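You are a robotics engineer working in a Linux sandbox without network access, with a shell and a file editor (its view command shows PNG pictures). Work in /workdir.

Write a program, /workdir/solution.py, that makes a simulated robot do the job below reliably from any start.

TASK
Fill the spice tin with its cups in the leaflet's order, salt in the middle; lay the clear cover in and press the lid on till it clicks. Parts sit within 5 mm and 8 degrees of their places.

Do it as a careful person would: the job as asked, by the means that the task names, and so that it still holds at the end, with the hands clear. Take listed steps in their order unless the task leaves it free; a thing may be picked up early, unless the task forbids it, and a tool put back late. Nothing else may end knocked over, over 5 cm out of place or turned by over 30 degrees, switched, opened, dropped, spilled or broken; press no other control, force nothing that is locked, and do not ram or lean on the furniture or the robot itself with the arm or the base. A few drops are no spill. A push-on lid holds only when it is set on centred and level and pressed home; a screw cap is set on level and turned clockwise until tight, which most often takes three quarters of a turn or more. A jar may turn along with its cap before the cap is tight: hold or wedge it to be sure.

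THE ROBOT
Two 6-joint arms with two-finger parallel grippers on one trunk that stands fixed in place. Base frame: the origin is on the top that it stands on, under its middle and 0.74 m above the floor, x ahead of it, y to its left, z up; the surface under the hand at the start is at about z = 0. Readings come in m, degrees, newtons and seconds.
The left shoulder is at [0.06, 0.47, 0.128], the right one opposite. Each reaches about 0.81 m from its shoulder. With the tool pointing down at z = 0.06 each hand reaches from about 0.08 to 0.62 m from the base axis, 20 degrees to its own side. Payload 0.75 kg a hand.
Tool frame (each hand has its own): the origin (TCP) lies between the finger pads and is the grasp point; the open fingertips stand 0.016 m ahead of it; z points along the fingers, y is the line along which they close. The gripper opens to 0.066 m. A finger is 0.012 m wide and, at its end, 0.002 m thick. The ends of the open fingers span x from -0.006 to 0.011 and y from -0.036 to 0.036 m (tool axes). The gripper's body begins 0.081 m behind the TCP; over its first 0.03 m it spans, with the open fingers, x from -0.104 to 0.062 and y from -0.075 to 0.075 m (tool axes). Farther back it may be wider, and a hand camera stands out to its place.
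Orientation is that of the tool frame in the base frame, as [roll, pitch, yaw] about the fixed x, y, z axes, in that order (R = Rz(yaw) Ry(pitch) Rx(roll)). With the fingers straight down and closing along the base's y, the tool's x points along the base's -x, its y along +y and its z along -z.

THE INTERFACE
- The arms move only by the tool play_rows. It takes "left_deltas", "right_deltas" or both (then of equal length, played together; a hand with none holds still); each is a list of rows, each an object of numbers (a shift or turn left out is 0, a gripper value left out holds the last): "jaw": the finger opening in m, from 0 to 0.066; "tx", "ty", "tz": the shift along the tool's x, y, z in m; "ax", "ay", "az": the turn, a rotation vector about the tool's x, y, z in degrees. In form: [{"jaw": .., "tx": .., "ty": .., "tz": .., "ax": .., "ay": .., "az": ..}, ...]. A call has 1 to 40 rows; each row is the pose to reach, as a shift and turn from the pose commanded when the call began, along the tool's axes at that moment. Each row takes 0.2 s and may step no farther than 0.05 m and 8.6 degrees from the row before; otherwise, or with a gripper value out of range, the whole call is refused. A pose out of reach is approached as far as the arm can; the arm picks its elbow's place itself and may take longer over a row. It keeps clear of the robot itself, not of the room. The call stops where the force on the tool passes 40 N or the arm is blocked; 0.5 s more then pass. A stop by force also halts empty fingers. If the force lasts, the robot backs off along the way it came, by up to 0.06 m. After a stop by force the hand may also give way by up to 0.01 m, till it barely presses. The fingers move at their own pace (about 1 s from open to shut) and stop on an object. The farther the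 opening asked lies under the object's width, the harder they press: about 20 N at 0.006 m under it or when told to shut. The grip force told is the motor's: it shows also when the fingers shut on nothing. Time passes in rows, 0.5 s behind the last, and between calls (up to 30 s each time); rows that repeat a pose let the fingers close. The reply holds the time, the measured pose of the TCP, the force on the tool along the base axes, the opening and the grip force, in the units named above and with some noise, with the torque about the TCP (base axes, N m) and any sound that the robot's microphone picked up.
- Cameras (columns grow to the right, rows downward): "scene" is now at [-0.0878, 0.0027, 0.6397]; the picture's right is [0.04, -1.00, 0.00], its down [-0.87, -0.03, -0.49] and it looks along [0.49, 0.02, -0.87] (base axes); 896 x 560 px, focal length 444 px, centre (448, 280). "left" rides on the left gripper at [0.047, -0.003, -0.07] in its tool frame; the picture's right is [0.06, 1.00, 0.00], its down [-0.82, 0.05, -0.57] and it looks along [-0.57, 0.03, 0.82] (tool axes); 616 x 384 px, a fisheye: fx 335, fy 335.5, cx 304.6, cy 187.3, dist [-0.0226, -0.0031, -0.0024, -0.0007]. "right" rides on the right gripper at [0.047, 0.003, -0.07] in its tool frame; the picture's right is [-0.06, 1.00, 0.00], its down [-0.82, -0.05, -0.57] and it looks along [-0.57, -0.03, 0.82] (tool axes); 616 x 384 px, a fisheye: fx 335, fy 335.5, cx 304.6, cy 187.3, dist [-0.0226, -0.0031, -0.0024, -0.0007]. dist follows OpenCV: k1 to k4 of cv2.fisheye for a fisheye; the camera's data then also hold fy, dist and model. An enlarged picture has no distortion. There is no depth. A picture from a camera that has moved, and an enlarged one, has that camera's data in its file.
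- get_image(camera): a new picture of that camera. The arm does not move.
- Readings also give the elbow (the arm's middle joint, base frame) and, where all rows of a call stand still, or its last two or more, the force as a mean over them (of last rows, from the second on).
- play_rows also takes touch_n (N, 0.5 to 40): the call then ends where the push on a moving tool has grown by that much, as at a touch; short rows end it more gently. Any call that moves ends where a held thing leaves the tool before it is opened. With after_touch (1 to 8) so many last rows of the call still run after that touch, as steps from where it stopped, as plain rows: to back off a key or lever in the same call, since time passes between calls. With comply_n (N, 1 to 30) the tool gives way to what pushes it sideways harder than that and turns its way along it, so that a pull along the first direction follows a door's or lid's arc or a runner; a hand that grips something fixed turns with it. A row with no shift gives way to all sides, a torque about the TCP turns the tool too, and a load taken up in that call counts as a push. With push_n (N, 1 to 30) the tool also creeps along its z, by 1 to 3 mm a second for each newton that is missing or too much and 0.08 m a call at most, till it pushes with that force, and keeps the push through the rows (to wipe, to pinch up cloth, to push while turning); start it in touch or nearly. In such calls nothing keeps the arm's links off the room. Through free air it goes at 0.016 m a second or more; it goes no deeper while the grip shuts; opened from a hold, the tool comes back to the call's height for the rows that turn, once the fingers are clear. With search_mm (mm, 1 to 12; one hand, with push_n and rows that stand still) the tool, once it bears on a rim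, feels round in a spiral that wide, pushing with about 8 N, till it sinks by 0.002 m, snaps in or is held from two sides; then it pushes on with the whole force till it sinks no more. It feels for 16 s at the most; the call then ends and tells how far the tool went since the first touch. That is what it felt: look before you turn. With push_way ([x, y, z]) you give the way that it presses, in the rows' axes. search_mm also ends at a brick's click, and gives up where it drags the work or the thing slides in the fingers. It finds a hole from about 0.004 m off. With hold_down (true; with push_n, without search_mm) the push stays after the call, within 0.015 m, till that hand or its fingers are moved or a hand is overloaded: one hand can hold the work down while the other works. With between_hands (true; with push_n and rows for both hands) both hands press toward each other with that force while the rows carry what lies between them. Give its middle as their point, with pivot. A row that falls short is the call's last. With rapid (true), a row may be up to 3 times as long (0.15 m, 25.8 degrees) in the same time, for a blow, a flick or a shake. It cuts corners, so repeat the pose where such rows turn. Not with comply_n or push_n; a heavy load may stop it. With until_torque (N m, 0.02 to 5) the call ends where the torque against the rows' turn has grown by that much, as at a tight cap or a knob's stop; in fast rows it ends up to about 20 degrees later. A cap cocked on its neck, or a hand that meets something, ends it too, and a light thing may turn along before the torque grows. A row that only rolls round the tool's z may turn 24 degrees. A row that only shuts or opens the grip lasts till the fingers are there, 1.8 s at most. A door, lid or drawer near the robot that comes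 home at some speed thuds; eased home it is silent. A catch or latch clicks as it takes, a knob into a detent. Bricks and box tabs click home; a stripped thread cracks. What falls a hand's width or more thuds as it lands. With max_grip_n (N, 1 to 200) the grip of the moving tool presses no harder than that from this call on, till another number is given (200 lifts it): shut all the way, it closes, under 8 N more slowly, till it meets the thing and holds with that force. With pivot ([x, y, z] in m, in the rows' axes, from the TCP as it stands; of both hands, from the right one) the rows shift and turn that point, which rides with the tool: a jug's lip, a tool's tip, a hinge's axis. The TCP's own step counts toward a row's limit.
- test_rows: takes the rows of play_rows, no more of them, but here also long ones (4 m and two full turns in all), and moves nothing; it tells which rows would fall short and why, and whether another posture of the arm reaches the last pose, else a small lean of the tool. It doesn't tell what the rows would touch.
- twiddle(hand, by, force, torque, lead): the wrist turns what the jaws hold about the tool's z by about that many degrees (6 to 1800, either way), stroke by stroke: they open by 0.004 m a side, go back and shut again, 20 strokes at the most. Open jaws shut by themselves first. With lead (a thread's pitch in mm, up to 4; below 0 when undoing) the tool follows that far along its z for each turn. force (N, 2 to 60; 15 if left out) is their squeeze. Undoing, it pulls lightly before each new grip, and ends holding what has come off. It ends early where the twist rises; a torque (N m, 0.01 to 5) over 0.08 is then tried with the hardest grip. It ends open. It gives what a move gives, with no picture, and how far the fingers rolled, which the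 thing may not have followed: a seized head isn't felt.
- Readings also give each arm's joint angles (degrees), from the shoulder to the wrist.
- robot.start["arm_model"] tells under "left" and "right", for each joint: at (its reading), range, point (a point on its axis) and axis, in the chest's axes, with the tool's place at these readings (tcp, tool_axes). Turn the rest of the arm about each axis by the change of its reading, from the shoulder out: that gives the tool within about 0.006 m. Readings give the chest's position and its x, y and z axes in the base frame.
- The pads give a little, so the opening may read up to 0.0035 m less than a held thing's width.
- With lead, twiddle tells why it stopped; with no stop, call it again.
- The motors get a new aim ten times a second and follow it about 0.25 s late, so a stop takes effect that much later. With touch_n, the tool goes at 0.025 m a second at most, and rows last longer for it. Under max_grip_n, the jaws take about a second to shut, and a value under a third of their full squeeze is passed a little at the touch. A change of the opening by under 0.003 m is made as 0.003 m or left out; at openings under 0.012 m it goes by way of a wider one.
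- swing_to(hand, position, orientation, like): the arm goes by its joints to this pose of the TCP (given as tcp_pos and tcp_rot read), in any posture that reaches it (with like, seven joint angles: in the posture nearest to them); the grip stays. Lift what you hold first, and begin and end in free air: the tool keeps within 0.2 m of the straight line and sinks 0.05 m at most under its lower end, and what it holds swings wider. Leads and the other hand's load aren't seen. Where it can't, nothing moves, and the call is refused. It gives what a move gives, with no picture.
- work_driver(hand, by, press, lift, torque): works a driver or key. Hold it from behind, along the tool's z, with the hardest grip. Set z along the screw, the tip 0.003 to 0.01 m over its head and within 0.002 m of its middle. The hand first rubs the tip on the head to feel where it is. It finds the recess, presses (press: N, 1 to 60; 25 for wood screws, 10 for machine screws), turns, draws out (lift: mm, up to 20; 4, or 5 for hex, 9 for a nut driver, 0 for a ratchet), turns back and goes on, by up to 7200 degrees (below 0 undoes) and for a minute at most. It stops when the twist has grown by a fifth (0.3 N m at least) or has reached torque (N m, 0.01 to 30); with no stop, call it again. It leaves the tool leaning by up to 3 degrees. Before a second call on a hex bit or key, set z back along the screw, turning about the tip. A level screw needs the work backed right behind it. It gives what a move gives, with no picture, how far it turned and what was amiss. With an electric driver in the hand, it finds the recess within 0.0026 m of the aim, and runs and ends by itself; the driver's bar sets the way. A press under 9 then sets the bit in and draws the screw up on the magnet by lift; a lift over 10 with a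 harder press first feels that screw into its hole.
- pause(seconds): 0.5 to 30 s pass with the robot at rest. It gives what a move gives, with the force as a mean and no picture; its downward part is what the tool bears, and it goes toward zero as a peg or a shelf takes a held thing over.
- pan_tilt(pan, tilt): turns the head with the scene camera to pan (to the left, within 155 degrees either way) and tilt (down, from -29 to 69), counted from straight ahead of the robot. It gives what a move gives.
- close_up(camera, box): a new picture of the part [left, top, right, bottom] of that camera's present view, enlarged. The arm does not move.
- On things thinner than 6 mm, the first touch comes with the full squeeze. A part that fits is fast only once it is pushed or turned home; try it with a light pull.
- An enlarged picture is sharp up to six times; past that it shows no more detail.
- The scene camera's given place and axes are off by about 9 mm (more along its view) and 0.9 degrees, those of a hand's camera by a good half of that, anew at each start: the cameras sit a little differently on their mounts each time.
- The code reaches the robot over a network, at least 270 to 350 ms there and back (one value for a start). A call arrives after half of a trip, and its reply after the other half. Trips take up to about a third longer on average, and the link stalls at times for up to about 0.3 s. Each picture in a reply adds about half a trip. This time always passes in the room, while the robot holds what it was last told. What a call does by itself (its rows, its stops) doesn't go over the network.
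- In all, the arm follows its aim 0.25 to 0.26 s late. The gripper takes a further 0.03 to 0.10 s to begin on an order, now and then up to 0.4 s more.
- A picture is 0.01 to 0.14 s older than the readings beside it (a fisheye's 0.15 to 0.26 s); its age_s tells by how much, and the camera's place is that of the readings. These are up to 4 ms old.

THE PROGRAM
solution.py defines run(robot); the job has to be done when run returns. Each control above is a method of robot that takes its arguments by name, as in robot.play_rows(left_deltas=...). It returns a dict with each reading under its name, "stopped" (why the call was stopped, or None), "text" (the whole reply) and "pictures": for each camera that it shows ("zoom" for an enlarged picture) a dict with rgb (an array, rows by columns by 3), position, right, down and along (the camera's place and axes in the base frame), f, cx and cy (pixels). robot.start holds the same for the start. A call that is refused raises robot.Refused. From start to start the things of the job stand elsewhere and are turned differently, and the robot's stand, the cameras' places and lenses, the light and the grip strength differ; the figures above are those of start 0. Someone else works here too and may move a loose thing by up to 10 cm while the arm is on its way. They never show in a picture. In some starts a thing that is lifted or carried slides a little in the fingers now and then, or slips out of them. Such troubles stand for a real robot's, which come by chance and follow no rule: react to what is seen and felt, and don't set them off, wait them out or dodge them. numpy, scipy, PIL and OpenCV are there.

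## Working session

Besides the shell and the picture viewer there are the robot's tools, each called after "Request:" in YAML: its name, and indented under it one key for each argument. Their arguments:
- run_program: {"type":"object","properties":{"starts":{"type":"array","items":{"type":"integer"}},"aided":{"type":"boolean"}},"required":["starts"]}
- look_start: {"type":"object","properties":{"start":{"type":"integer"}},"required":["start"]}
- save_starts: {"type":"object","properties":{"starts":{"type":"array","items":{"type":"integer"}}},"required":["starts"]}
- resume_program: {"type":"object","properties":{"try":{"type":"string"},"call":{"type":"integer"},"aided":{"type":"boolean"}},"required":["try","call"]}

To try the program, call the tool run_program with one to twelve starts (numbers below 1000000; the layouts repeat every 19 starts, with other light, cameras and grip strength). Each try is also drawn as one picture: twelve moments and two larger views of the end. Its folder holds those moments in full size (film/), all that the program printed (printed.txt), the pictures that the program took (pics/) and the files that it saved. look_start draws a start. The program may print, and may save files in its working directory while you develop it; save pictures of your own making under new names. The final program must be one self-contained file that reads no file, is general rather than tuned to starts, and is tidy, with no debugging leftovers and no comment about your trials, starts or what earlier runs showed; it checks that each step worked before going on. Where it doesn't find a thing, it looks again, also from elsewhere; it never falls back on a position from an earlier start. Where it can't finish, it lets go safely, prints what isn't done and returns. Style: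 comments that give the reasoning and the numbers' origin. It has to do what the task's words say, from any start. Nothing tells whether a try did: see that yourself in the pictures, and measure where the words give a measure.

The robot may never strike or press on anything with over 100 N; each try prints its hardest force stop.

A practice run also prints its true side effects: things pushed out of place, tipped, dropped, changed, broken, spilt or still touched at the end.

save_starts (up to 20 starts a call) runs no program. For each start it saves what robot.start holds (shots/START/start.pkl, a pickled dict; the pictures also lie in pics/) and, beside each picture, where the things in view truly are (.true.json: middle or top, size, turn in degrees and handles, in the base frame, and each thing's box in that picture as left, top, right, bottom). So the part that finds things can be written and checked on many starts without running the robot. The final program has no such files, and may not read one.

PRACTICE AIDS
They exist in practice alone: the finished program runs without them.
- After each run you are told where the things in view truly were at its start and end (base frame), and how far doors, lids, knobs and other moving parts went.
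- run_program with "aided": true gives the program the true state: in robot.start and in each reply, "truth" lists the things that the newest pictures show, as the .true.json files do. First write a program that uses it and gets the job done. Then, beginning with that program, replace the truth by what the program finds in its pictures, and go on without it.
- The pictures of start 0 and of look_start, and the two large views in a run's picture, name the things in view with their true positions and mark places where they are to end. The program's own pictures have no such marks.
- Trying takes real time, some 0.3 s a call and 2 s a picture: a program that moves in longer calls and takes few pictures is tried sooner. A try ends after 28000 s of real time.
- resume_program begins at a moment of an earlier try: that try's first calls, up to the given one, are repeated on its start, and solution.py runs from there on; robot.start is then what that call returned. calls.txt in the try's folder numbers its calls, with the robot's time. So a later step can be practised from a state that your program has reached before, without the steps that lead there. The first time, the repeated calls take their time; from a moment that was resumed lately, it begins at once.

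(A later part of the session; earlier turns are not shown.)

```bash
cd /workdir && wc -l src/*.py && cat src/p1_base.py src/p2_vision.py
```

```text
  206 src/p1_base.py
  221 src/p2_vision.py
  290 src/p3_arm.py
  175 src/p4_plan.py
  224 src/p5_scene.py
  248 src/p6_job.py
 1364 total
"""Fill the spice tin with its cups, lay the clear cover in and press the lid on.

All parts are round and of known size, so one picture of a rim gives a part's
whole pose.  The scene camera finds the parts and checks each step.  A hand's
camera measures a part before it is gripped, how it sits in the fingers, and
the tin before the part goes in.

Lengths are in m, angles in degrees.  Poses are 4 x 4 matrices in the "world":
the base frame as the scene camera sees it, levelled on the tin's rim.
"""
import copy
from dataclasses import dataclass, replace
from itertools import product

import cv2
import numpy as np
from scipy.ndimage import gaussian_filter1d, maximum_filter
from scipy.optimize import least_squares, linear_sum_assignment
from scipy.spatial.transform import Rotation


class Trouble(Exception):
    """A step did not work; after a new look it may be tried again."""


# ---------------------------------------------------------------- geometry

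X, Y, Z = np.eye(3)


def norm(v):
    return np.linalg.norm(v, axis=-1)


def unit(v):
    return v / norm(v)[..., None]


def turn(vector):
    return Rotation.from_rotvec(vector, degrees=True).as_matrix()


def turn_of(matrix):
    return Rotation.from_matrix(matrix[:3, :3]).as_rotvec(degrees=True)


def spin(angles, axis):
    """The turn about an axis by one angle, or by each of several."""
    return turn(np.multiply.outer(angles, axis))


def toward(angle):
    """The level unit vector at this angle from the x axis."""
    a = np.radians(angle)
    return np.stack([np.cos(a), np.sin(a), 0 * a], -1)


def heading_of(v):
    return np.degrees(np.arctan2(v[..., 1], v[..., 0]))


def between(u, v):
    return np.degrees(np.arctan2(norm(np.cross(u, v)), u @ v))


def align(u, v):
    """The least turn that takes the unit vector u to v."""
    axis = np.cross(u, v)
    return turn(axis / (norm(axis) + 1e-12) * between(u, v))


def pose(position=(0, 0, 0), axes=np.eye(3)):
    T = np.tile(np.eye(4), axes.shape[:-2] + (1, 1))
    T[..., :3, :3], T[..., :3, 3] = axes, position
    return T


def about(pivot, axes):
    """The motion that turns about a point."""
    return pose(pivot - axes @ pivot, axes)


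def apply(T, points):
    """Points moved by a pose, or by each of a stack of poses."""
    shift = T[:, None, :3, 3] if T.ndim == 3 else T[:3, 3]
    return points @ T[..., :3, :3].swapaxes(-1, -2) + shift


inverse = np.linalg.inv


def down(heading, lean=0):
    """Tool axes with the fingers down.  The hand camera looks along the
    heading; a positive lean points the fingers that way, the wrist behind."""
    return spin(heading, Z) @ spin(180 - lean, Y)


# ---------------------------------------------------------------- the parts

@dataclass(frozen=True)
class Shape:
    height: float
    radius: float
    grip_width: float
    least: float        # the least quality of a fit that shows it; the clear cover is faint
    rings: tuple        # circles seen from above: depth under the top, inner and outer radius
    wall: tuple = ()    # radius and depth of a cylinder that shows under the top


# Sizes of this tin set, measured in close-ups.  Cover and lid are held by their knobs.
TIN = Shape(0.062, 0.0915, 0, 0.45, ((0, 0.0889, 0.0915),))
CUP = Shape(0.038, 0.0285, 0.057, 0.38, ((0, 0.027, 0.0285),), (0.0278, 0.0365))
COVER = Shape(0.018, 0.0865, 0.016, 0.25, ((0, 0.008, 0.008), (0.015, 0.0865, 0.0865)), (0.008, 0.015))
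LID = Shape(0.034, 0.091, 0.028, 0.33, ((0, 0.014, 0.014), (0.024, 0.074, 0.074), (0.024, 0.091, 0.091)))
LID_SKIRT = 0.007       # how far the shut lid reaches into the tin
TIN_BORE = TIN.rings[0][1]
TIN_FLOOR = 0.004
RING = (TIN_BORE + CUP.radius) / 2      # halfway between the middle cup and the wall
BOARD_HALF = np.array([0.155, 0.34])
BOARD_TOP = 0.012


@dataclass(frozen=True)
class Part:
    shape: Shape
    top: np.ndarray     # middle of its rim, or of its knob's top
    axis: np.ndarray

    @property
    def foot(self):
        return self.top - self.shape.height * self.axis

    def moved(self, T):
        return Part(self.shape, apply(T, self.top), T[:3, :3] @ self.axis)

    def circle(self, radius, depth=0, count=48):
        spokes = toward(np.arange(count) * 360 / count) @ align(Z, self.axis).T
        return self.top - depth * self.axis + radius * spokes

    def opaque(self):
        """Points round each convex piece that hides what is behind it.  Of the tin only
        the rim is given; the lid is a steel ring round a window."""
        depth, _, outer = self.shape.rings[-1]
        pieces = [np.vstack([self.circle(self.shape.grip_width / 2, d) for d in (0, self.shape.height)])]
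        if self.shape in (TIN, LID):
            inner, lower = (TIN_BORE - 0.001, 0.002) if self.shape is TIN else (LID.rings[1][1], LID.height)
            band = np.stack([self.circle(radius, d) for radius in (inner, outer) for d in (depth, lower)], 1)
            pieces += [np.vstack([band[k - 1], band[k]]) for k in range(len(band))]
        return pieces

    def gap(self, points):
        """How far the points are from the part; negative inside it."""
        up = (points - self.top) @ self.axis
        out = norm(points - self.top - up[..., None] * self.axis)
        gaps = []
        for depth, inner, outer in self.shape.rings:
            side = np.maximum(out - outer, inner - out) if self.shape is TIN else out - outer
            above = up + depth
            gaps.append(np.where((side > 0) & (above > 0), np.hypot(side, above), np.maximum(side, above)))
        return np.min(gaps, 0)

    def ring(self, depth, inner, outer, count):
        points = self.circle((inner + outer) / 2, depth, count)
        spokes = unit(points - points.mean(0))
        return Outline(points, np.cross(self.axis, spokes), spokes * (outer - inner) / 2)

    def outline(self, count=96):
        return Outline.join([self.ring(*ring, count if ring[2] > 0.02 else count // 3) for ring in self.shape.rings])

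    def outline_from(self, eye):
        """A rim looks the same for two tilts; the wall's foot and sides tell them apart."""
        if not self.shape.wall:
            return self.outline()
        radius, depth = self.shape.wall
        foot = self.ring(depth, radius, radius, 96 if radius > 0.02 else 48)
        facing = ((foot.points - foot.points.mean(0)) * (eye - foot.points)).sum(1) > 0
        sides = [Outline.edge(point, point + 0.75 * depth * self.axis, 8)
                 for point in foot.points[facing != np.roll(facing, 1)]]
        return Outline.join([self.outline(), foot.only(facing), *sides])


@dataclass(frozen=True)
class Outline:
    """Points on lines that show in a picture.  A line is a band, such as a rim's
    top, that reaches by `half` to either side; for a plain edge that is zero."""
    points: np.ndarray
    along: np.ndarray
    half: np.ndarray

    @staticmethod
    def join(lines):
        return Outline(*(np.vstack([getattr(line, name) for line in lines])
                         for name in ("points", "along", "half")))

    @staticmethod
    def edge(a, b, count):
        points = np.linspace(a, b, count + 2)[1:-1]
        return Outline(points, np.tile(unit(points[1] - points[0]), (count, 1)), 0 * points)

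    def only(self, keep):
        return Outline(self.points[keep], self.along[keep], self.half[keep])

    def moved(self, T):
        return Outline(apply(T, self.points), self.along @ T[:3, :3].T, self.half @ T[:3, :3].T)


# ---------------------------------------------------------------- pictures

class View:
    """A picture and the pose of its camera."""

    def __init__(self, picture, place):
        self.place = place
        self.focal = np.array([picture["f"], picture.get("fy", picture["f"])])
        self.centre = np.array([picture["cx"], picture["cy"]]) - 0.5   # OpenCV counts from pixel middles
        self.fisheye = picture["dist"] if picture.get("model") == "fisheye" else None
        self.image = cv2.GaussianBlur(picture["rgb"].astype(np.float32), (0, 0), 0.7)

    @staticmethod
    def given_place(picture):
        axes = np.array([picture["right"], picture["down"], picture["along"]]).T
        return pose(picture["position"], Rotation.from_matrix(axes).as_matrix())

    @property
    def eye(self):
        return self.place[:3, 3]

    def project(self, points):
        p = (points - self.eye) @ self.place[:3, :3]
        if self.fisheye is None:
            return p[..., :2] / p[..., 2:] * self.focal + self.centre
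        off = norm(p[..., :2]) + 1e-12
        angle = np.minimum(np.arctan2(off, p[..., 2]), 1.4)   # the polynomial folds back farther out
        bent = angle * np.polyval([*self.fisheye[::-1], 1], angle ** 2)
        return p[..., :2] * (bent / off)[..., None] * self.focal + self.centre

    def sample(self, pixels):
        """Colours at a 2-D array of pixels; NaN outside the picture and where it is masked."""
        u = pixels.astype(np.float32)
        return cv2.remap(self.image, u[..., 0], u[..., 1], cv2.INTER_LINEAR,
                         borderMode=cv2.BORDER_CONSTANT, borderValue=(np.nan,) * 3)

    def colours(self, points):
        return self.sample(self.project(points)[None])[0]

    def mask(self, *bodies):
        """Blank out what the convex bodies round these sets of points hide, and 3 pixels more."""
        hidden = np.zeros(self.image.shape[:2], np.uint8)
        for points in bodies:
            cv2.fillConvexPoly(hidden, cv2.convexHull(np.rint(self.project(points)).astype(np.int32)), 1)
        self.image[cv2.dilate(hidden, np.ones((7, 7))) > 0] = np.nan


def grain(colours):
    """Camera noise grows with the root of the brightness; this is 1 at a middle grey."""
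    return np.sqrt(colours.mean(-1, keepdims=True) + 20) / 10


def contrast(colour_steps):
    return np.nan_to_num(norm(colour_steps)) / np.sqrt(3)


PIXEL_STEP = 0.5
FULL_SUPPORT = 1.6      # what a point gets from a sharp edge at each side of its band


def edges_across(view, pixels, normals, reach):
    """Edges that cross short lines through the pixels squarely: for each the
    line's index, the place along it, and a weight from 0 to 1."""
    places = np.arange(-reach, reach + 1e-6, PIXEL_STEP)
    lines = pixels[:, None] + places[None, :, None] * normals[:, None]
    sideways = 1.2 * normals[:, None, ::-1] * [1, -1]
    left, middle, right = (view.sample(lines + k * sideways) for k in (-1, 0, 1))
    mean = (left + middle + right) / 3
    slope = np.gradient(mean, PIXEL_STEP, axis=1) / grain(mean)
    across, along = contrast(slope), contrast((right - left) / 2.4 / grain(mean))
    before, here, after = across[:, :-2], across[:, 1:-1], across[:, 2:]
    # 1.2 grey levels a pixel is just over the noise.
    i, j = np.nonzero((here > before) & (here >= after) & (before > 0) & (after > 0)
                      & (here > 1.2) & (along[:, 1:-1] < 0.5 * here + 0.5))
    a, b, c = before[i, j], here[i, j], after[i, j]
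    peak = places[j + 1] + PIXEL_STEP * 0.5 * (a - c) / (a - 2 * b + c)
    return i, peak, b / (b + 3)


def likely_steps(slopes, index, offset, weight, x, span):
    """Steps in a fit's unknowns x that take many points on to edges, as (score, step,
    support).  A step moves the points by slopes @ step; edge k lies offset[k] pixels
    from point index[k].  Steps are drawn through random picks of edges, and refined."""
    count, free = slopes.shape
    rows = slopes[index]
    tolerance = max(0.6, span / 14)
    steps = np.zeros((1, free))
    if span > 3:
        bins = int(2 * span / PIXEL_STEP) + 3

        def bin_of(value):
            return np.clip(np.rint((value + span) / PIXEL_STEP).astype(int) + 1, 0, bins - 1)

        votes = np.zeros((count, bins))
        np.add.at(votes, (index, bin_of(offset)), weight)
        blur = tolerance / PIXEL_STEP
        votes = np.minimum(2.5 * blur * gaussian_filter1d(votes, blur, axis=1, mode="constant"), FULL_SUPPORT)
        chance = votes[index, bin_of(offset)] ** 2 * weight
        picks = np.random.default_rng(0).choice(len(index), (1000, free), p=chance / chance.sum())
        A = rows[picks].transpose(0, 2, 1) / tolerance
        drawn = np.linalg.solve(A @ A.transpose(0, 2, 1) + np.eye(free),
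                                A @ offset[picks][..., None] / tolerance - x[:, None])[..., 0]
        scores = votes[np.arange(count), bin_of(drawn @ slopes.T)].sum(1) - ((x + drawn) ** 2).sum(1) / 2
        steps = np.vstack([steps, drawn[np.argsort(-scores)[:24:2]]])
    for width in tolerance * np.array([2, 1.5, 1, 1, 1, 1]):
        agree = weight * np.exp(-((offset - steps @ rows.T) / width) ** 2 / 2)
        weighted = rows.T * agree[:, None] / width ** 2
        steps = np.linalg.solve(weighted @ rows + np.eye(free), (weighted @ offset - x)[..., None])[..., 0]
    supports = [np.minimum(np.bincount(index, row, count), FULL_SUPPORT) for row in agree]
    return [(support.sum() - ((x + step) ** 2).sum() / 2, step, support) for step, support in zip(steps, supports)]


def fit(view, outline, pivot, doubt, reach, axes=np.eye(3), rivals=4):
    """The rigid motion that takes the outline on to the picture's edges, and its
    quality: the points' mean support by edges, from 0 to 1.

    doubt: how far it may be off (one sigma), as three shifts along the axes and
    three turns about them.  reach: how far to look, in pixels.  Each round looks
    nearer.  A near miss, such as the spice's edge taken for the rim, scores well
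    from afar; so several rivals, and the guess itself, stay in the running.
    """
    basis = (np.kron(np.eye(2), axes) * doubt)[:, np.array(doubt) > 0]
    guess = np.zeros(basis.shape[1])

    def motion(x):
        step = basis @ x
        return pose(step[:3]) @ about(pivot, turn(step[3:]))

    def pixels(x, offset=0):
        return view.project(apply(motion(x), outline.points + offset))

    def improve(x, span):
        middle = pixels(x)
        normals = unit(pixels(x, 1e-5 * outline.along) - middle + 1e-12)[:, ::-1] * [1, -1]
        half = ((pixels(x, outline.half) - middle) * normals).sum(1)
        slopes = np.stack([((pixels(x + 1e-3 * e) - middle) * normals).sum(1) * 1e3 for e in np.eye(len(x))], 1)
        i, place, weight = edges_across(view, middle, normals, np.ceil(span + abs(half).max() + 2))
        # An edge may be either side of a band.  Steel mirrors its surroundings, so the band may be
        # light or dark; but its outer side, against the room, shows more surely than its inner.
        index, offset, weight = np.r_[i, i], np.r_[place - half[i], place + half[i]], np.r_[weight, 0.7 * weight]
        near = abs(offset) <= span
        if near.sum() < 10:
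            return [(-np.inf, x, 0 * half, middle)]
        return [(score, x + step, support, middle + normals * (slopes @ step)[:, None]) for score, step, support
                in likely_steps(slopes, index[near], offset[near], weight[near], x, span)]

    best = []
    for span in [reach / 2.5 ** k for k in range(4) if reach / 2.5 ** k > 3] + [3, 2]:
        starts = [entry[1] for entry in best] + ([guess] if span > 2 else [])
        best = []
        for entry in sorted((entry for x in starts for entry in improve(x, span)), key=lambda entry: -entry[0]):
            if len(best) < rivals and all(norm(entry[3] - other[3]).mean() > max(0.5, span / 20) for other in best):
                best.append(entry)
    _, x, support, _ = best[0]
    seen = ~np.isnan(view.sample(pixels(x)[None])[0, :, 0])
    # An outline that is mostly out of sight counts for less.
    return motion(x), support[seen].sum() / FULL_SUPPORT / max(seen.sum(), 0.25 * len(seen))


def fit_part(view, part, shift, tilt, reach):
    """The part where the picture shows it, and the fit's quality.  shift (one
    number or three) and tilt are the doubt; reach is in m at the part."""
    motion, quality = fit(view, part.outline_from(view.eye), part.top, [*np.broadcast_to(shift, 3), tilt, tilt, 0],
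                          reach * view.focal[0] / norm(part.top - view.eye))
    return part.moved(motion), quality


class TopView:
    """A picture laid out on a level plane, to search it for outlines."""
    CELL = 0.0015
    WAYS = 8

    def __init__(self, view, low, high, z):
        self.eye, self.z, self.low = view.eye, z, np.array(low[:2])
        xs, ys = (np.arange(a, b, self.CELL) for a, b in zip(low[:2], high[:2]))
        self.grid = np.stack(np.broadcast_arrays(xs[:, None], ys[None], z), -1)
        image = view.sample(view.project(self.grid))
        dx, dy = np.gradient(image, axis=(0, 1)) / grain(image)
        # How sharp an edge runs each way, less the mean nearby: so wood grain
        # and chequered cloth, which have edges all over, count for little.
        self.edges = []
        for c, s, _ in toward(np.arange(self.WAYS) * 180 / self.WAYS):
            sharp = np.maximum(contrast(c * dy - s * dx) - 1.5 * contrast(c * dx + s * dy) - 0.5, 0)
            edge = cv2.dilate((sharp / (sharp + 3)).astype(np.float32), np.ones((2, 2)), anchor=(0, 0))
            edge = cv2.blur(edge, (2, 2))
            self.edges.append(edge - cv2.blur(edge, (17, 17)))

    def match(self, outline):
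        """For each cell, how well the outline matches with its origin there."""
        total = 0
        eye = (self.eye[:2] - self.low) / self.CELL
        for point, along in zip(outline.points, outline.along):
            way = int(np.rint(heading_of(along) / 180 * self.WAYS)) % self.WAYS
            scale = (self.eye[2] - self.z) / (self.eye[2] - self.z - point[2])   # parallax
            row, column = eye + (point[:2] / self.CELL - eye) * scale
            total = total + cv2.warpAffine(self.edges[way], np.array([[scale, 0, column], [0, scale, row]]),
                                           self.grid.shape[1::-1],
                                           flags=cv2.INTER_NEAREST | cv2.WARP_INVERSE_MAP)
        return total / len(outline.points)

    def peaks(self, outlines, count):
        """The best matches of any of the outlines, as (place, which outline)."""
        scores = np.array([self.match(outline) for outline in outlines])
        best = scores.max(0)
        cells = np.argwhere((best == maximum_filter(best, 15)) & (best > 0))
        cells = sorted(map(tuple, cells), key=lambda cell: -best[cell])[:count]
        return [(self.grid[cell], scores[:, cell[0], cell[1]].argmax()) for cell in cells]


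def search(view, shape, low, high, count, heights, axes=(Z,), doubt=(0.006, 4)):
    """Parts of this shape between two corners, with their top near one of the heights and
    their axis near one of the axes: the best `count` as (quality, part), the best first."""
    top_view = TopView(view, np.array(low[:2]) - shape.radius, np.array(high[:2]) + shape.radius, heights[0])
    guesses = [Part(shape, (z - heights[0]) * Z, axis) for z, axis in product(heights, axes)]
    found = []
    for place, which in top_view.peaks([guess.outline(36) for guess in guesses], count):
        part, quality = fit_part(view, guesses[which].moved(pose(place)), *doubt, doubt[0])
        found.append((quality, part))
    return sorted(found, key=lambda entry: -entry[0])
```

```bash
cd /workdir && cat src/p3_arm.py src/p4_plan.py
```

```text
# ---------------------------------------------------------------- the arms

WIDE_OPEN = 0.066
FINGER_END = 0.016      # along the tool's z
# The middle of the 10 mm of finger pad that hold a part, in tool axes.
PAD = np.array([0.0035, 0, 0.011])


def finger(opening, side, heights):
    """Corners of one finger's cross-sections at these heights over its end, in tool
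    axes.  It is a wedge, 11 x 2 mm at its end; the slopes are from its silhouette."""
    inner = opening / 2 + 0.001
    return np.array([[x, side * y, FINGER_END - h] for h in heights
                     for x in (-0.002 - 0.3 * h, 0.0087 + 0.225 * h)
                     for y in (inner, inner + 0.002 + 0.33 * h)])


def hand_points(opening):
    """Points on the fingers, the rail, the camera and its bracket, in tool axes."""
    heights = np.r_[0:0.016:0.002, 0.016:0.066:0.005]
    return np.vstack([finger(opening, 1, heights), finger(opening, -1, heights),
                      list(product((-0.025, 0.025), (-0.075, 0.075), [-0.081])),
                      list(product([0.062], (-0.022, 0.022), (-0.068, -0.11))),
                      list(product([-0.105], (-0.022, 0.022), (-0.09, -0.135)))])


def fingertip_outline(opening):
    """The three edges of each fingertip that the hand's camera sees against the room."""
    edges = []
    for side in (1, -1):
        y = side * (opening / 2 + 0.001)
        back, front = np.array([-0.002, y, FINGER_END]), np.array([0.0087, y, FINGER_END])
        rib = front + side * 0.0015 * Y
        edges += [Outline.edge(back, front, 12),
                  Outline.edge(back, back + 0.014 * np.array([-0.17, 0, -1]), 12),
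                  Outline.edge(rib, rib + 0.014 * np.array([0.225, side * 0.33, -1]), 12)]
    return Outline.join(edges)


class Linkage:
    """Kinematics of one arm: waist, shoulder, elbow and a three-axis wrist.
    The angles are the waist's heading, the upper arm's rise, the elbow's bend,
    and the wrist's roll, pitch and roll."""

    def __init__(self, model, chest):
        shoulder, elbow, wrist = np.array(model["point"])[[1, 3, 5]]
        self.shoulder = shoulder + chest
        self.upper, self.fore, self.hand = norm(np.diff([shoulder, elbow, wrist, model["tcp"]], axis=0))

    @staticmethod
    def _links(waist, rise, bend):
        upper = spin(waist, Z) @ spin(-rise, Y)
        return upper, upper @ spin(bend, Y)

    def pose_at(self, angles):
        upper, fore = self._links(*angles[:3])
        hand = fore @ Rotation.from_euler("XYX", angles[3:], degrees=True).as_matrix()
        return pose(self.shoulder + (self.upper * upper + self.fore * fore + self.hand * hand) @ X,
                    hand @ spin(90, Y))

    def wrist(self, T):
        """The wrist's centre, counted from the shoulder."""
        return T[..., :3, 3] - self.hand * T[..., :3, 2] - self.shoulder

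    def angles_at(self, T):
        w = self.wrist(T)
        cosine = (norm(w) ** 2 - self.upper ** 2 - self.fore ** 2) / (2 * self.upper * self.fore)
        bend = np.arccos(np.clip(cosine, -1, 1))
        rise = (np.arctan2(w[..., 2], norm(w[..., :2]))
                + np.arctan2(self.fore * np.sin(bend), self.upper + self.fore * np.cos(bend)))
        arm = [heading_of(w), np.degrees(rise), np.degrees(bend)]
        hand = self._links(*arm)[1].swapaxes(-1, -2) @ T[..., :3, :3] @ spin(-90, Y)
        return np.concatenate([np.stack(arm, -1), Rotation.from_matrix(hand).as_euler("XYX", degrees=True)], -1)

    def to_polar(self, T):
        """The wrist's heading, radius and height, and the tool's yaw from that
        heading, its lean and its side tilt.  Straight lines in these keep a cup
        level and the wrist in reach, and never roll it through its stop."""
        w = self.wrist(T)
        axes = spin(-heading_of(w), Z) @ T[:3, :3] @ spin(180, Y)
        return np.r_[heading_of(w), norm(w[:2]), w[2], Rotation.from_matrix(axes).as_euler("ZYX", degrees=True)]

    def from_polar(self, c):
        axes = spin(c[0], Z) @ Rotation.from_euler("ZYX", c[3:], degrees=True).as_matrix() @ spin(180, Y)
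        return pose(self.shoulder + c[1] * toward(c[0]) + c[2] * Z + self.hand * axes[:, 2], axes)


class Arm:
    """One arm with its camera, steered by true poses in the world."""
    # A joint is taken to reverse only for more than its stick-slip jumps.
    DEADBAND = np.array([0.06, 0.3, 0.15, 0.1, 0.1, 0.2])
    # Feedback is bounded, so that a blocked hand presses with a few newtons only.
    TRIM_LIMIT = np.array([0.6, 1.2, 1.2, 1, 1, 1])

    def __init__(self, robot, side):
        self.robot, self.side = robot, side
        self.link = Linkage(robot.start["arm_model"][side], robot.start["chest position"])
        self.inward = -np.sign(self.link.shoulder[1])
        self.offsets, self.shift = np.zeros(6), np.zeros(3)     # true less read; see calibrate
        self.calibrated = self.clicked = False
        self.way, self.trim = np.zeros(6), np.zeros(6)
        self.held = None                                        # the part in the fingers, in tool axes
        self.aim = self._take(robot.start)
        self.given_mount = inverse(self.aim) @ View.given_place(robot.start["pictures"][side])
        self.mount = self.given_mount

    def _take(self, reply):
        axes = Rotation.from_euler("xyz", reply[self.side + "_tcp_rot"], degrees=True).as_matrix()
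        reading = pose(reply[self.side + "_tcp_pos"], axes)
        self.angles = self.link.angles_at(reading)
        self.opening = reply[self.side + "_opening"]
        self.push = reply[self.side + "_ft_force"][2]       # friction shows in it with up to 5 N
        return reading

    def pose_at(self, angles):
        return pose(self.shift) @ self.link.pose_at(angles + self.offsets)

    def angles_at(self, T):
        return self.link.angles_at(pose(-self.shift) @ T) - self.offsets

    @property
    def pose(self):
        return self.pose_at(self.angles)

    def strain(self, poses):
        """For each pose, how near it is to the arm's limits: 0 for easy, inf for out of reach."""
        waist, rise, bend, _, pitch, roll = self.angles_at(poses).T
        radius = norm((poses[:, :3, 3] - self.link.shoulder)[:, :2])
        # Value, where it begins to count, and limit.  The limits lie a little inside
        # the joints' ranges; the trunk ends the waist's inward swing at 76 degrees.
        limits = [(-bend, -50, -18), (waist * self.inward, 66, 73.5), (-waist * self.inward, 20, 60),
                  (-rise, -20, -12), (bend, 130, 150), (pitch, 110, 122), (-pitch, -30, -15),
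                  (abs(roll), 60, 165), (-radius, -0.22, -0.165)]
        shares = np.array([np.maximum(value - easy, 0) / (limit - easy) for value, easy, limit in limits])
        return np.where(shares.max(0) > 1, np.inf, (shares ** 2).sum(0))

    # ---- moving

    def _lag(self, angles):
        """How far the soft joints stay behind their aims: by the arm's weight, and
        by friction against the way they last turned.  Both grow with the radius."""
        radius = self.link.upper * toward(angles[1])[0] + self.link.fore * toward(angles[1] - angles[2])[0]
        sag = np.array([0, 2.7 * radius - 0.15, -0.5, 0, 0, 0])
        friction = np.array([0.18, 1.55 * radius, 0.42, 0.15, 0.25, 0.12])
        return sag + self.way * friction

    def play(self, aims, jaw=None, **options):
        """Command these poses in turn, in rows within the interface's limits."""
        steps = [self.aim]
        for aim in aims:
            start = steps[-1]
            change = inverse(start) @ aim
            shift, angle = change[:3, 3], turn_of(change)
            count = int(max(norm(shift) / 0.045, norm(angle) / 8.2)) + 1
            steps += [start @ pose(shift * k / count, turn(angle * k / count)) for k in range(1, count + 1)]
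        for first in range(1, len(steps), 40):
            chunk = steps[first:first + 40]
            rows = []
            for aim in chunk:
                change = inverse(self.aim) @ aim
                rows.append(dict(zip(("tx", "ty", "tz", "ax", "ay", "az"),
                                     map(float, np.r_[change[:3, 3], turn_of(change)]))))
                if jaw is not None:
                    rows[-1]["jaw"] = float(jaw)
            reply = self.robot.play_rows(**{self.side + "_deltas": rows}, **options)
            self._take(reply)
            self.clicked |= any(word in reply["text"].partition("heard:")[2] for word in ("snap", "click"))
            self.aim = chunk[-1]
            if reply["stopped"]:
                # The command now stands about where the arm does.
                self.aim = self.link.pose_at(self.angles + self._lag(self.angles))
                break
        return reply

    def follow(self, poses):
        """Pass through true poses, aiming ahead of each joint by its lag."""
        aims, turned_at = [], self.angles
        last_way = self.way
        # A joint without weight on it keeps its place best with its aim in the middle of its play.
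        self.way = self.way * [0, 1, 1, 0, 0, 0]
        for T in poses:
            angles = self.angles_at(T)
            turned = abs(angles - turned_at) > self.DEADBAND
            self.way = np.where(turned, np.sign(angles - turned_at), self.way)
            turned_at = np.where(turned, angles, turned_at)
            aims.append(self.link.pose_at(angles + self._lag(angles) + self.trim * (self.way == last_way)))
        self.trim = self.trim * (self.way == last_way)
        reply = self.play(aims)
        if reply["stopped"]:
            raise Trouble(f"the {self.side} arm was {reply['stopped']}")

    def step(self, T, pace=0.008):
        """A short straight move, by `pace` a row; what it misses by trims the next."""
        start = self.pose
        change = inverse(start) @ T
        count = int(max(norm(change[:3, 3]) / pace, norm(turn_of(change)) / 5)) + 1
        self.follow([start @ pose(change[:3, 3] * s, turn(turn_of(change) * s))
                     for s in np.arange(1, count + 1) / count])
        self.trim = np.clip(self.trim + 0.6 * (self.angles_at(T) - self.angles), -self.TRIM_LIMIT, self.TRIM_LIMIT)

    def ease(self, T, back=Z, aside=0.0012, stride=0.03):
        """Come down to a pose along the line from `back`, in steps that shrink, since the
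        joints' friction lets each miss by some 3 mm in height.  Ends within `aside` of
        the line if it can.  Returns the height left, which is large if the way was blocked."""
        point = PAD if self.held is None else self.held.foot

        def miss():
            off = apply(self.pose, point) - apply(T, point)
            return off[2] / back[2], norm(off - off[2] / back[2] * back)

        stalls = there = 0
        for _ in range(20):
            height, off_line = miss()
            there += height < 0.002
            if abs(height) < 0.002 and off_line < aside or there > 4:
                break
            left = max(min(0.3 * height, height - 0.005), height - stride, 0)
            self.step(pose(left * back) @ T)
            stalls = stalls + 1 if height > 0.002 and height - miss()[0] < 0.001 else 0
            if stalls > 2 or self.push > 10 and miss()[0] > left + 0.002:
                self.trim = np.zeros(6)     # blocked: stop pressing
                self.follow([self.pose])
                break
        return miss()[0]

    def route(self, start, end):
        """Poses along a sweep round the shoulder that starts and ends gently, and
        does its rising early and its sinking late."""
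        a, b = (self.link.to_polar(pose(-self.shift) @ T) for T in (start, end))
        length = np.hypot(np.radians(b[0] - a[0]) * max(a[1], b[1]), norm((b - a)[1:3]))
        count = int(max(length / 0.022, abs(b[0] + b[3] - a[0] - a[3]) / 5, norm((b - a)[4:]) / 4)) + 3
        poses = []
        for s in (1 - np.cos(np.pi * np.arange(1, count + 1) / count)) / 2:
            c = a + s * (b - a)
            c[2] = a[2] + (b[2] - a[2]) * (s ** 3 if b[2] < a[2] else 1 - (1 - s) ** 3)
            c[1] = min(c[1], np.sqrt((self.link.upper + self.link.fore - 0.003) ** 2 - c[2] ** 2))
            poses.append(pose(self.shift) @ self.link.from_polar(c))
        return poses

    def travel(self, T):
        self.trim = np.zeros(6)
        self.follow(self.route(self.pose, T))
        miss = norm((self.pose - T)[:3, 3])
        if miss > 0.03:
            raise Trouble(f"the {self.side} arm stayed {miss * 1000:.0f} mm short of its goal")

    def rest_pose(self):
        """Straight ahead of its shoulder, the arm hides nothing from the scene camera."""
        return pose(self.link.shoulder * [1, 1, 0] + [0.25, 0, 0.21], down(0))

    def swing_to_rest(self):
        """A swing takes an absolute pose, so after it the command is known exactly."""
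        self.aim = self.rest_pose()
        angles = Rotation.from_matrix(self.aim[:3, :3]).as_euler("xyz", degrees=True)
        self._take(self.robot.swing_to(hand=self.side, position=self.aim[:3, 3].tolist(),
                                       orientation=angles.tolist()))

    def set_jaw(self, opening):
        self.play([self.aim], jaw=opening)

    def holds(self):
        """Whether the fingers still stand as wide as the part; the pads give by up to 3.5 mm."""
        if self.held is not None and self.opening < self.held.shape.grip_width - 0.006:
            self.held = None
        return self.held is not None

    # ---- seeing

    def snap(self):
        picture = self.robot.get_image(camera=self.side)["pictures"][self.side]
        self.angles = self.link.angles_at(View.given_place(picture) @ inverse(self.given_mount))
        return picture

    def finger_pieces(self, T):
        """The fingers in short pieces, since the fisheye bends their edges."""
        return [apply(T, finger(self.opening, side, (height, height + 0.012)))
                for side in (1, -1) for height in np.arange(0, 0.07, 0.012)]

    def view(self, picture, angles, masked=True):
        """A picture taken at these joint readings, with the fingers masked out."""
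        T = self.pose_at(angles)
        view = View(picture, T @ self.mount)
        if masked:
            view.mask(*self.finger_pieces(T))
        return view

    def look(self, masked=True):
        return self.view(self.snap(), self.angles, masked)


# ---------------------------------------------------------------- calibration

def find_mount(arm, pictures):
    """Where the camera sits on the hand, from the fingertips.  They are black and
    keep their place, so the brightest of several pictures shows them cleanly."""
    view = View({**pictures[0], "rgb": np.max([picture["rgb"] for picture in pictures], 0)}, arm.given_mount)
    motion, quality = fit(view, fingertip_outline(arm.opening), view.eye,
                          [0.005, 0.005, 0.008, 0.5, 0.5, 0.5], 50, view.place[:3, :3], rivals=10)
    if quality < 0.4:
        raise Trouble(f"the {arm.side} fingertips were not made out")
    return inverse(motion) @ arm.given_mount


def viewpoints(arm, tin):
    """Poses that show the tin, with the wrist rolled and pitched in various ways."""
    ahead = heading_of(tin.top - arm.link.shoulder)
    sight = arm.mount[:3, 3] + 0.25 * (spin(8, Y) @ arm.mount[:3, 2])   # a little over the fingertips
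    chosen = []
    for wanted in ((0, 5), (65, -12), (110, -20), (-20, -20), (-65, -10), (-110, -20)):
        options = np.array(sorted(product(range(-120, 121, 10), range(-30, 21, 5)),
                                  key=lambda o: np.hypot((o[0] - wanted[0]) / 2, o[1] - wanted[1])))
        axes = down(ahead + options[:, 0], options[:, 1])
        poses = pose(tin.top - axes @ sight, axes)
        good = (arm.strain(poses) < 1.5) & (poses[:, 2, 3] > tin.top[2] + 0.08)
        chosen += list(poses[good][:1])
    return chosen


def solve_offsets(arm, tin, sightings):
    """Joint offsets, the shoulder's shift and the camera's turn that best explain
    the sightings: (joint readings, the tin in the camera's axes).  Returns the
    median miss.  The doubts follow the errors that the robot's description gives."""
    doubt = np.r_[1, 0.7, 0.7, 3, 2, 2.5, 0.015, 0.015, 0.008, 0.5, 0.5, 0.5]
    mount = arm.mount

    def misses(x):
        values = x * doubt
        arm.offsets, arm.shift = values[:6], values[6:9]
        arm.mount = about(PAD, turn(values[9:])) @ mount
        seen = [part.moved(arm.pose_at(angles) @ arm.mount) for angles, part in sightings]
        return np.array([np.r_[part.top - tin.top, np.cross(part.axis, tin.axis)[:2]] for part in seen])

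    noise = np.array([0.0007] * 3 + [np.radians(0.5)] * 2)

    def residuals(x):
        scaled = (misses(x) / noise).ravel()
        return np.r_[scaled / (1 + scaled ** 2 / 9) ** 0.25, x]     # a stray sighting counts for less

    return np.median(norm(misses(least_squares(residuals, np.zeros(len(doubt))).x)[:, :3]))


def calibrate(arm, tin):
    """The readings are some millimetres and degrees off the truth.  Look at the tin
    from several sides, and solve for the errors."""
    arm.offsets, arm.shift, arm.mount = np.zeros(6), np.zeros(3), arm.given_mount
    shots, sightings = [], []
    for T in viewpoints(arm, tin):
        arm.travel(T)
        shots.append((arm.snap(), arm.angles))
    if len(shots) < 4:
        raise Trouble(f"the {arm.side} hand cannot get round the tin to look at it")
    arm.mount = find_mount(arm, [picture for picture, _ in shots])
    heights = tin.top[2] + np.array([0, -0.008, 0.008, -0.016, 0.016])
    for picture, angles in shots:
        view = arm.view(picture, angles)
        for quality, seen in search(view, TIN, tin.top - 0.06, tin.top + 0.06, 2, heights, doubt=(0.012, 4))[:1]:
            if quality > 0.45:
                sightings.append((angles, seen.moved(inverse(view.place))))
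    if len(sightings) < 4:
        raise Trouble(f"the {arm.side} hand saw the tin only {len(sightings)} times")
    miss = solve_offsets(arm, tin, sightings)
    if miss > 0.002:
        raise Trouble(f"the {arm.side} hand's views of the tin disagree by {miss * 1000:.1f} mm")
    arm.calibrated = True


# ---------------------------------------------------------------- planning

HOVER = 0.06            # the hand looks at a part from this far back
CARRY_FOOT = 0.102      # carried parts clear the tin's rim by 28 mm
HEADINGS = np.arange(-180, 180, 5.0)


@dataclass(frozen=True)
class Grip:
    lean: float
    ahead: float    # the fingers stand this far ahead of the part's axis
    depth: float    # the pads' middle lies this far under its top

    def holding(self, shape):
        """A part held with this grip, in tool axes."""
        to_tool = down(0, self.lean).T
        return Part(shape, PAD + to_tool @ [-self.ahead, 0, self.depth], to_tool @ Z)


def hand_for(part, held, heading):
    """The pose (or poses) of a hand that holds `held` just where `part` is."""
    upright = align(down(0) @ held.axis, Z) @ down(0)
    axes = align(Z, part.axis) @ spin(heading, Z) @ upright
    return pose(part.top - axes @ held.top, axes)


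def raised(part, foot=CARRY_FOOT):
    """The part upright over its place, at carrying height."""
    return Part(part.shape, np.r_[part.top[:2], max(foot, part.foot[2] + 0.02) + part.shape.height], Z)


def open_for(shape, in_tin):
    """In the tin there is room for 2 mm a side only."""
    return shape.grip_width + 0.004 if in_tin else min(shape.grip_width + 0.02, WIDE_OPEN)


@dataclass
class Stop:
    """One end of a move: the part as it stands there, and what stands round it."""
    part: Part
    others: list
    board: np.ndarray
    above: Part         # where it is, at carrying height, on its way in or out
    in_tin: bool
    drops: tuple = (0,)     # how far over its place it may be let go

    def costs(self, arm, held, drop):
        """For each heading, how awkward it is to stand here with this hold."""
        poses = pose(drop * Z) @ hand_for(self.part, held, HEADINGS)
        costs = np.maximum(arm.strain(poses), arm.strain(hand_for(self.above, held, HEADINGS))) + drop / 0.006
        costs[np.isinf(arm.strain(poses @ pose(-HOVER * Z)))] = np.inf
        possible = np.isfinite(costs)
        points = apply(poses[possible], hand_points(open_for(self.part.shape, self.in_tin)))
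        # The leaflet leans back from the board's far edge by 20 degrees.
        on_board = apply(inverse(self.board), points)
        gaps = (BOARD_HALF[0] + 0.008 + 0.3 * on_board[..., 2] - on_board[..., 0]).min(1) - 0.005
        for other in self.others:
            if norm(other.top - self.part.top) < other.shape.radius + 0.12:
                gaps = np.minimum(gaps, other.gap(points).min(1))
        ample, least = (0.004, -0.001) if self.in_tin else (0.012, 0.001)
        costs[possible] += np.where(gaps < least, np.inf, 6 * (np.maximum(ample - gaps, 0) / (ample - least)) ** 2)
        return costs

    def best(self, arm, held):
        """The least cost of standing here with this hold, and its heading and drop."""
        costs = np.array([self.costs(arm, held, drop) for drop in self.drops])
        drop, heading = np.unravel_index(costs.argmin(), costs.shape)
        return costs.min(), HEADINGS[heading], self.drops[drop]


def grips_for(shape):
    """The grips to choose from, each with what it costs.  A lean adds reach and keeps the
    fingers off the tin's wall; an offset or shallow grip keeps them off the next cups."""
    variants = {(0, 0.0055): 0}
    if shape is CUP:
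        variants = {(0, 0.015): 0, (0, 0.01): 0.4, (0, 0.0065): 1, (0.003, 0.0055): 1.5, (-0.003, 0.0055): 1.5}
    return {Grip(lean, ahead, depth): cost + (lean / 30) ** 2 + (0.5 if lean < 0 else 0)
            for lean in range(-20, 36, 5) for (ahead, depth), cost in variants.items() if ahead * lean >= 0}


@dataclass
class Move:
    cost: float
    arm: Arm
    grip: Grip
    heading: float      # at the pick


def plan_move(arms, source, goal):
    """The easiest arm, grip and heading that take a part from one stop to the other."""
    moves = []
    for arm, (grip, cost) in product(arms, grips_for(source.part.shape).items()):
        held = grip.holding(source.part.shape)
        taking, heading, _ = source.best(arm, held)
        leaving = goal.best(arm, held)[0] if np.isfinite(taking) else np.inf
        moves.append(Move(cost + taking + leaving, arm, grip, heading))
    return min(moves, key=lambda move: move.cost)
```

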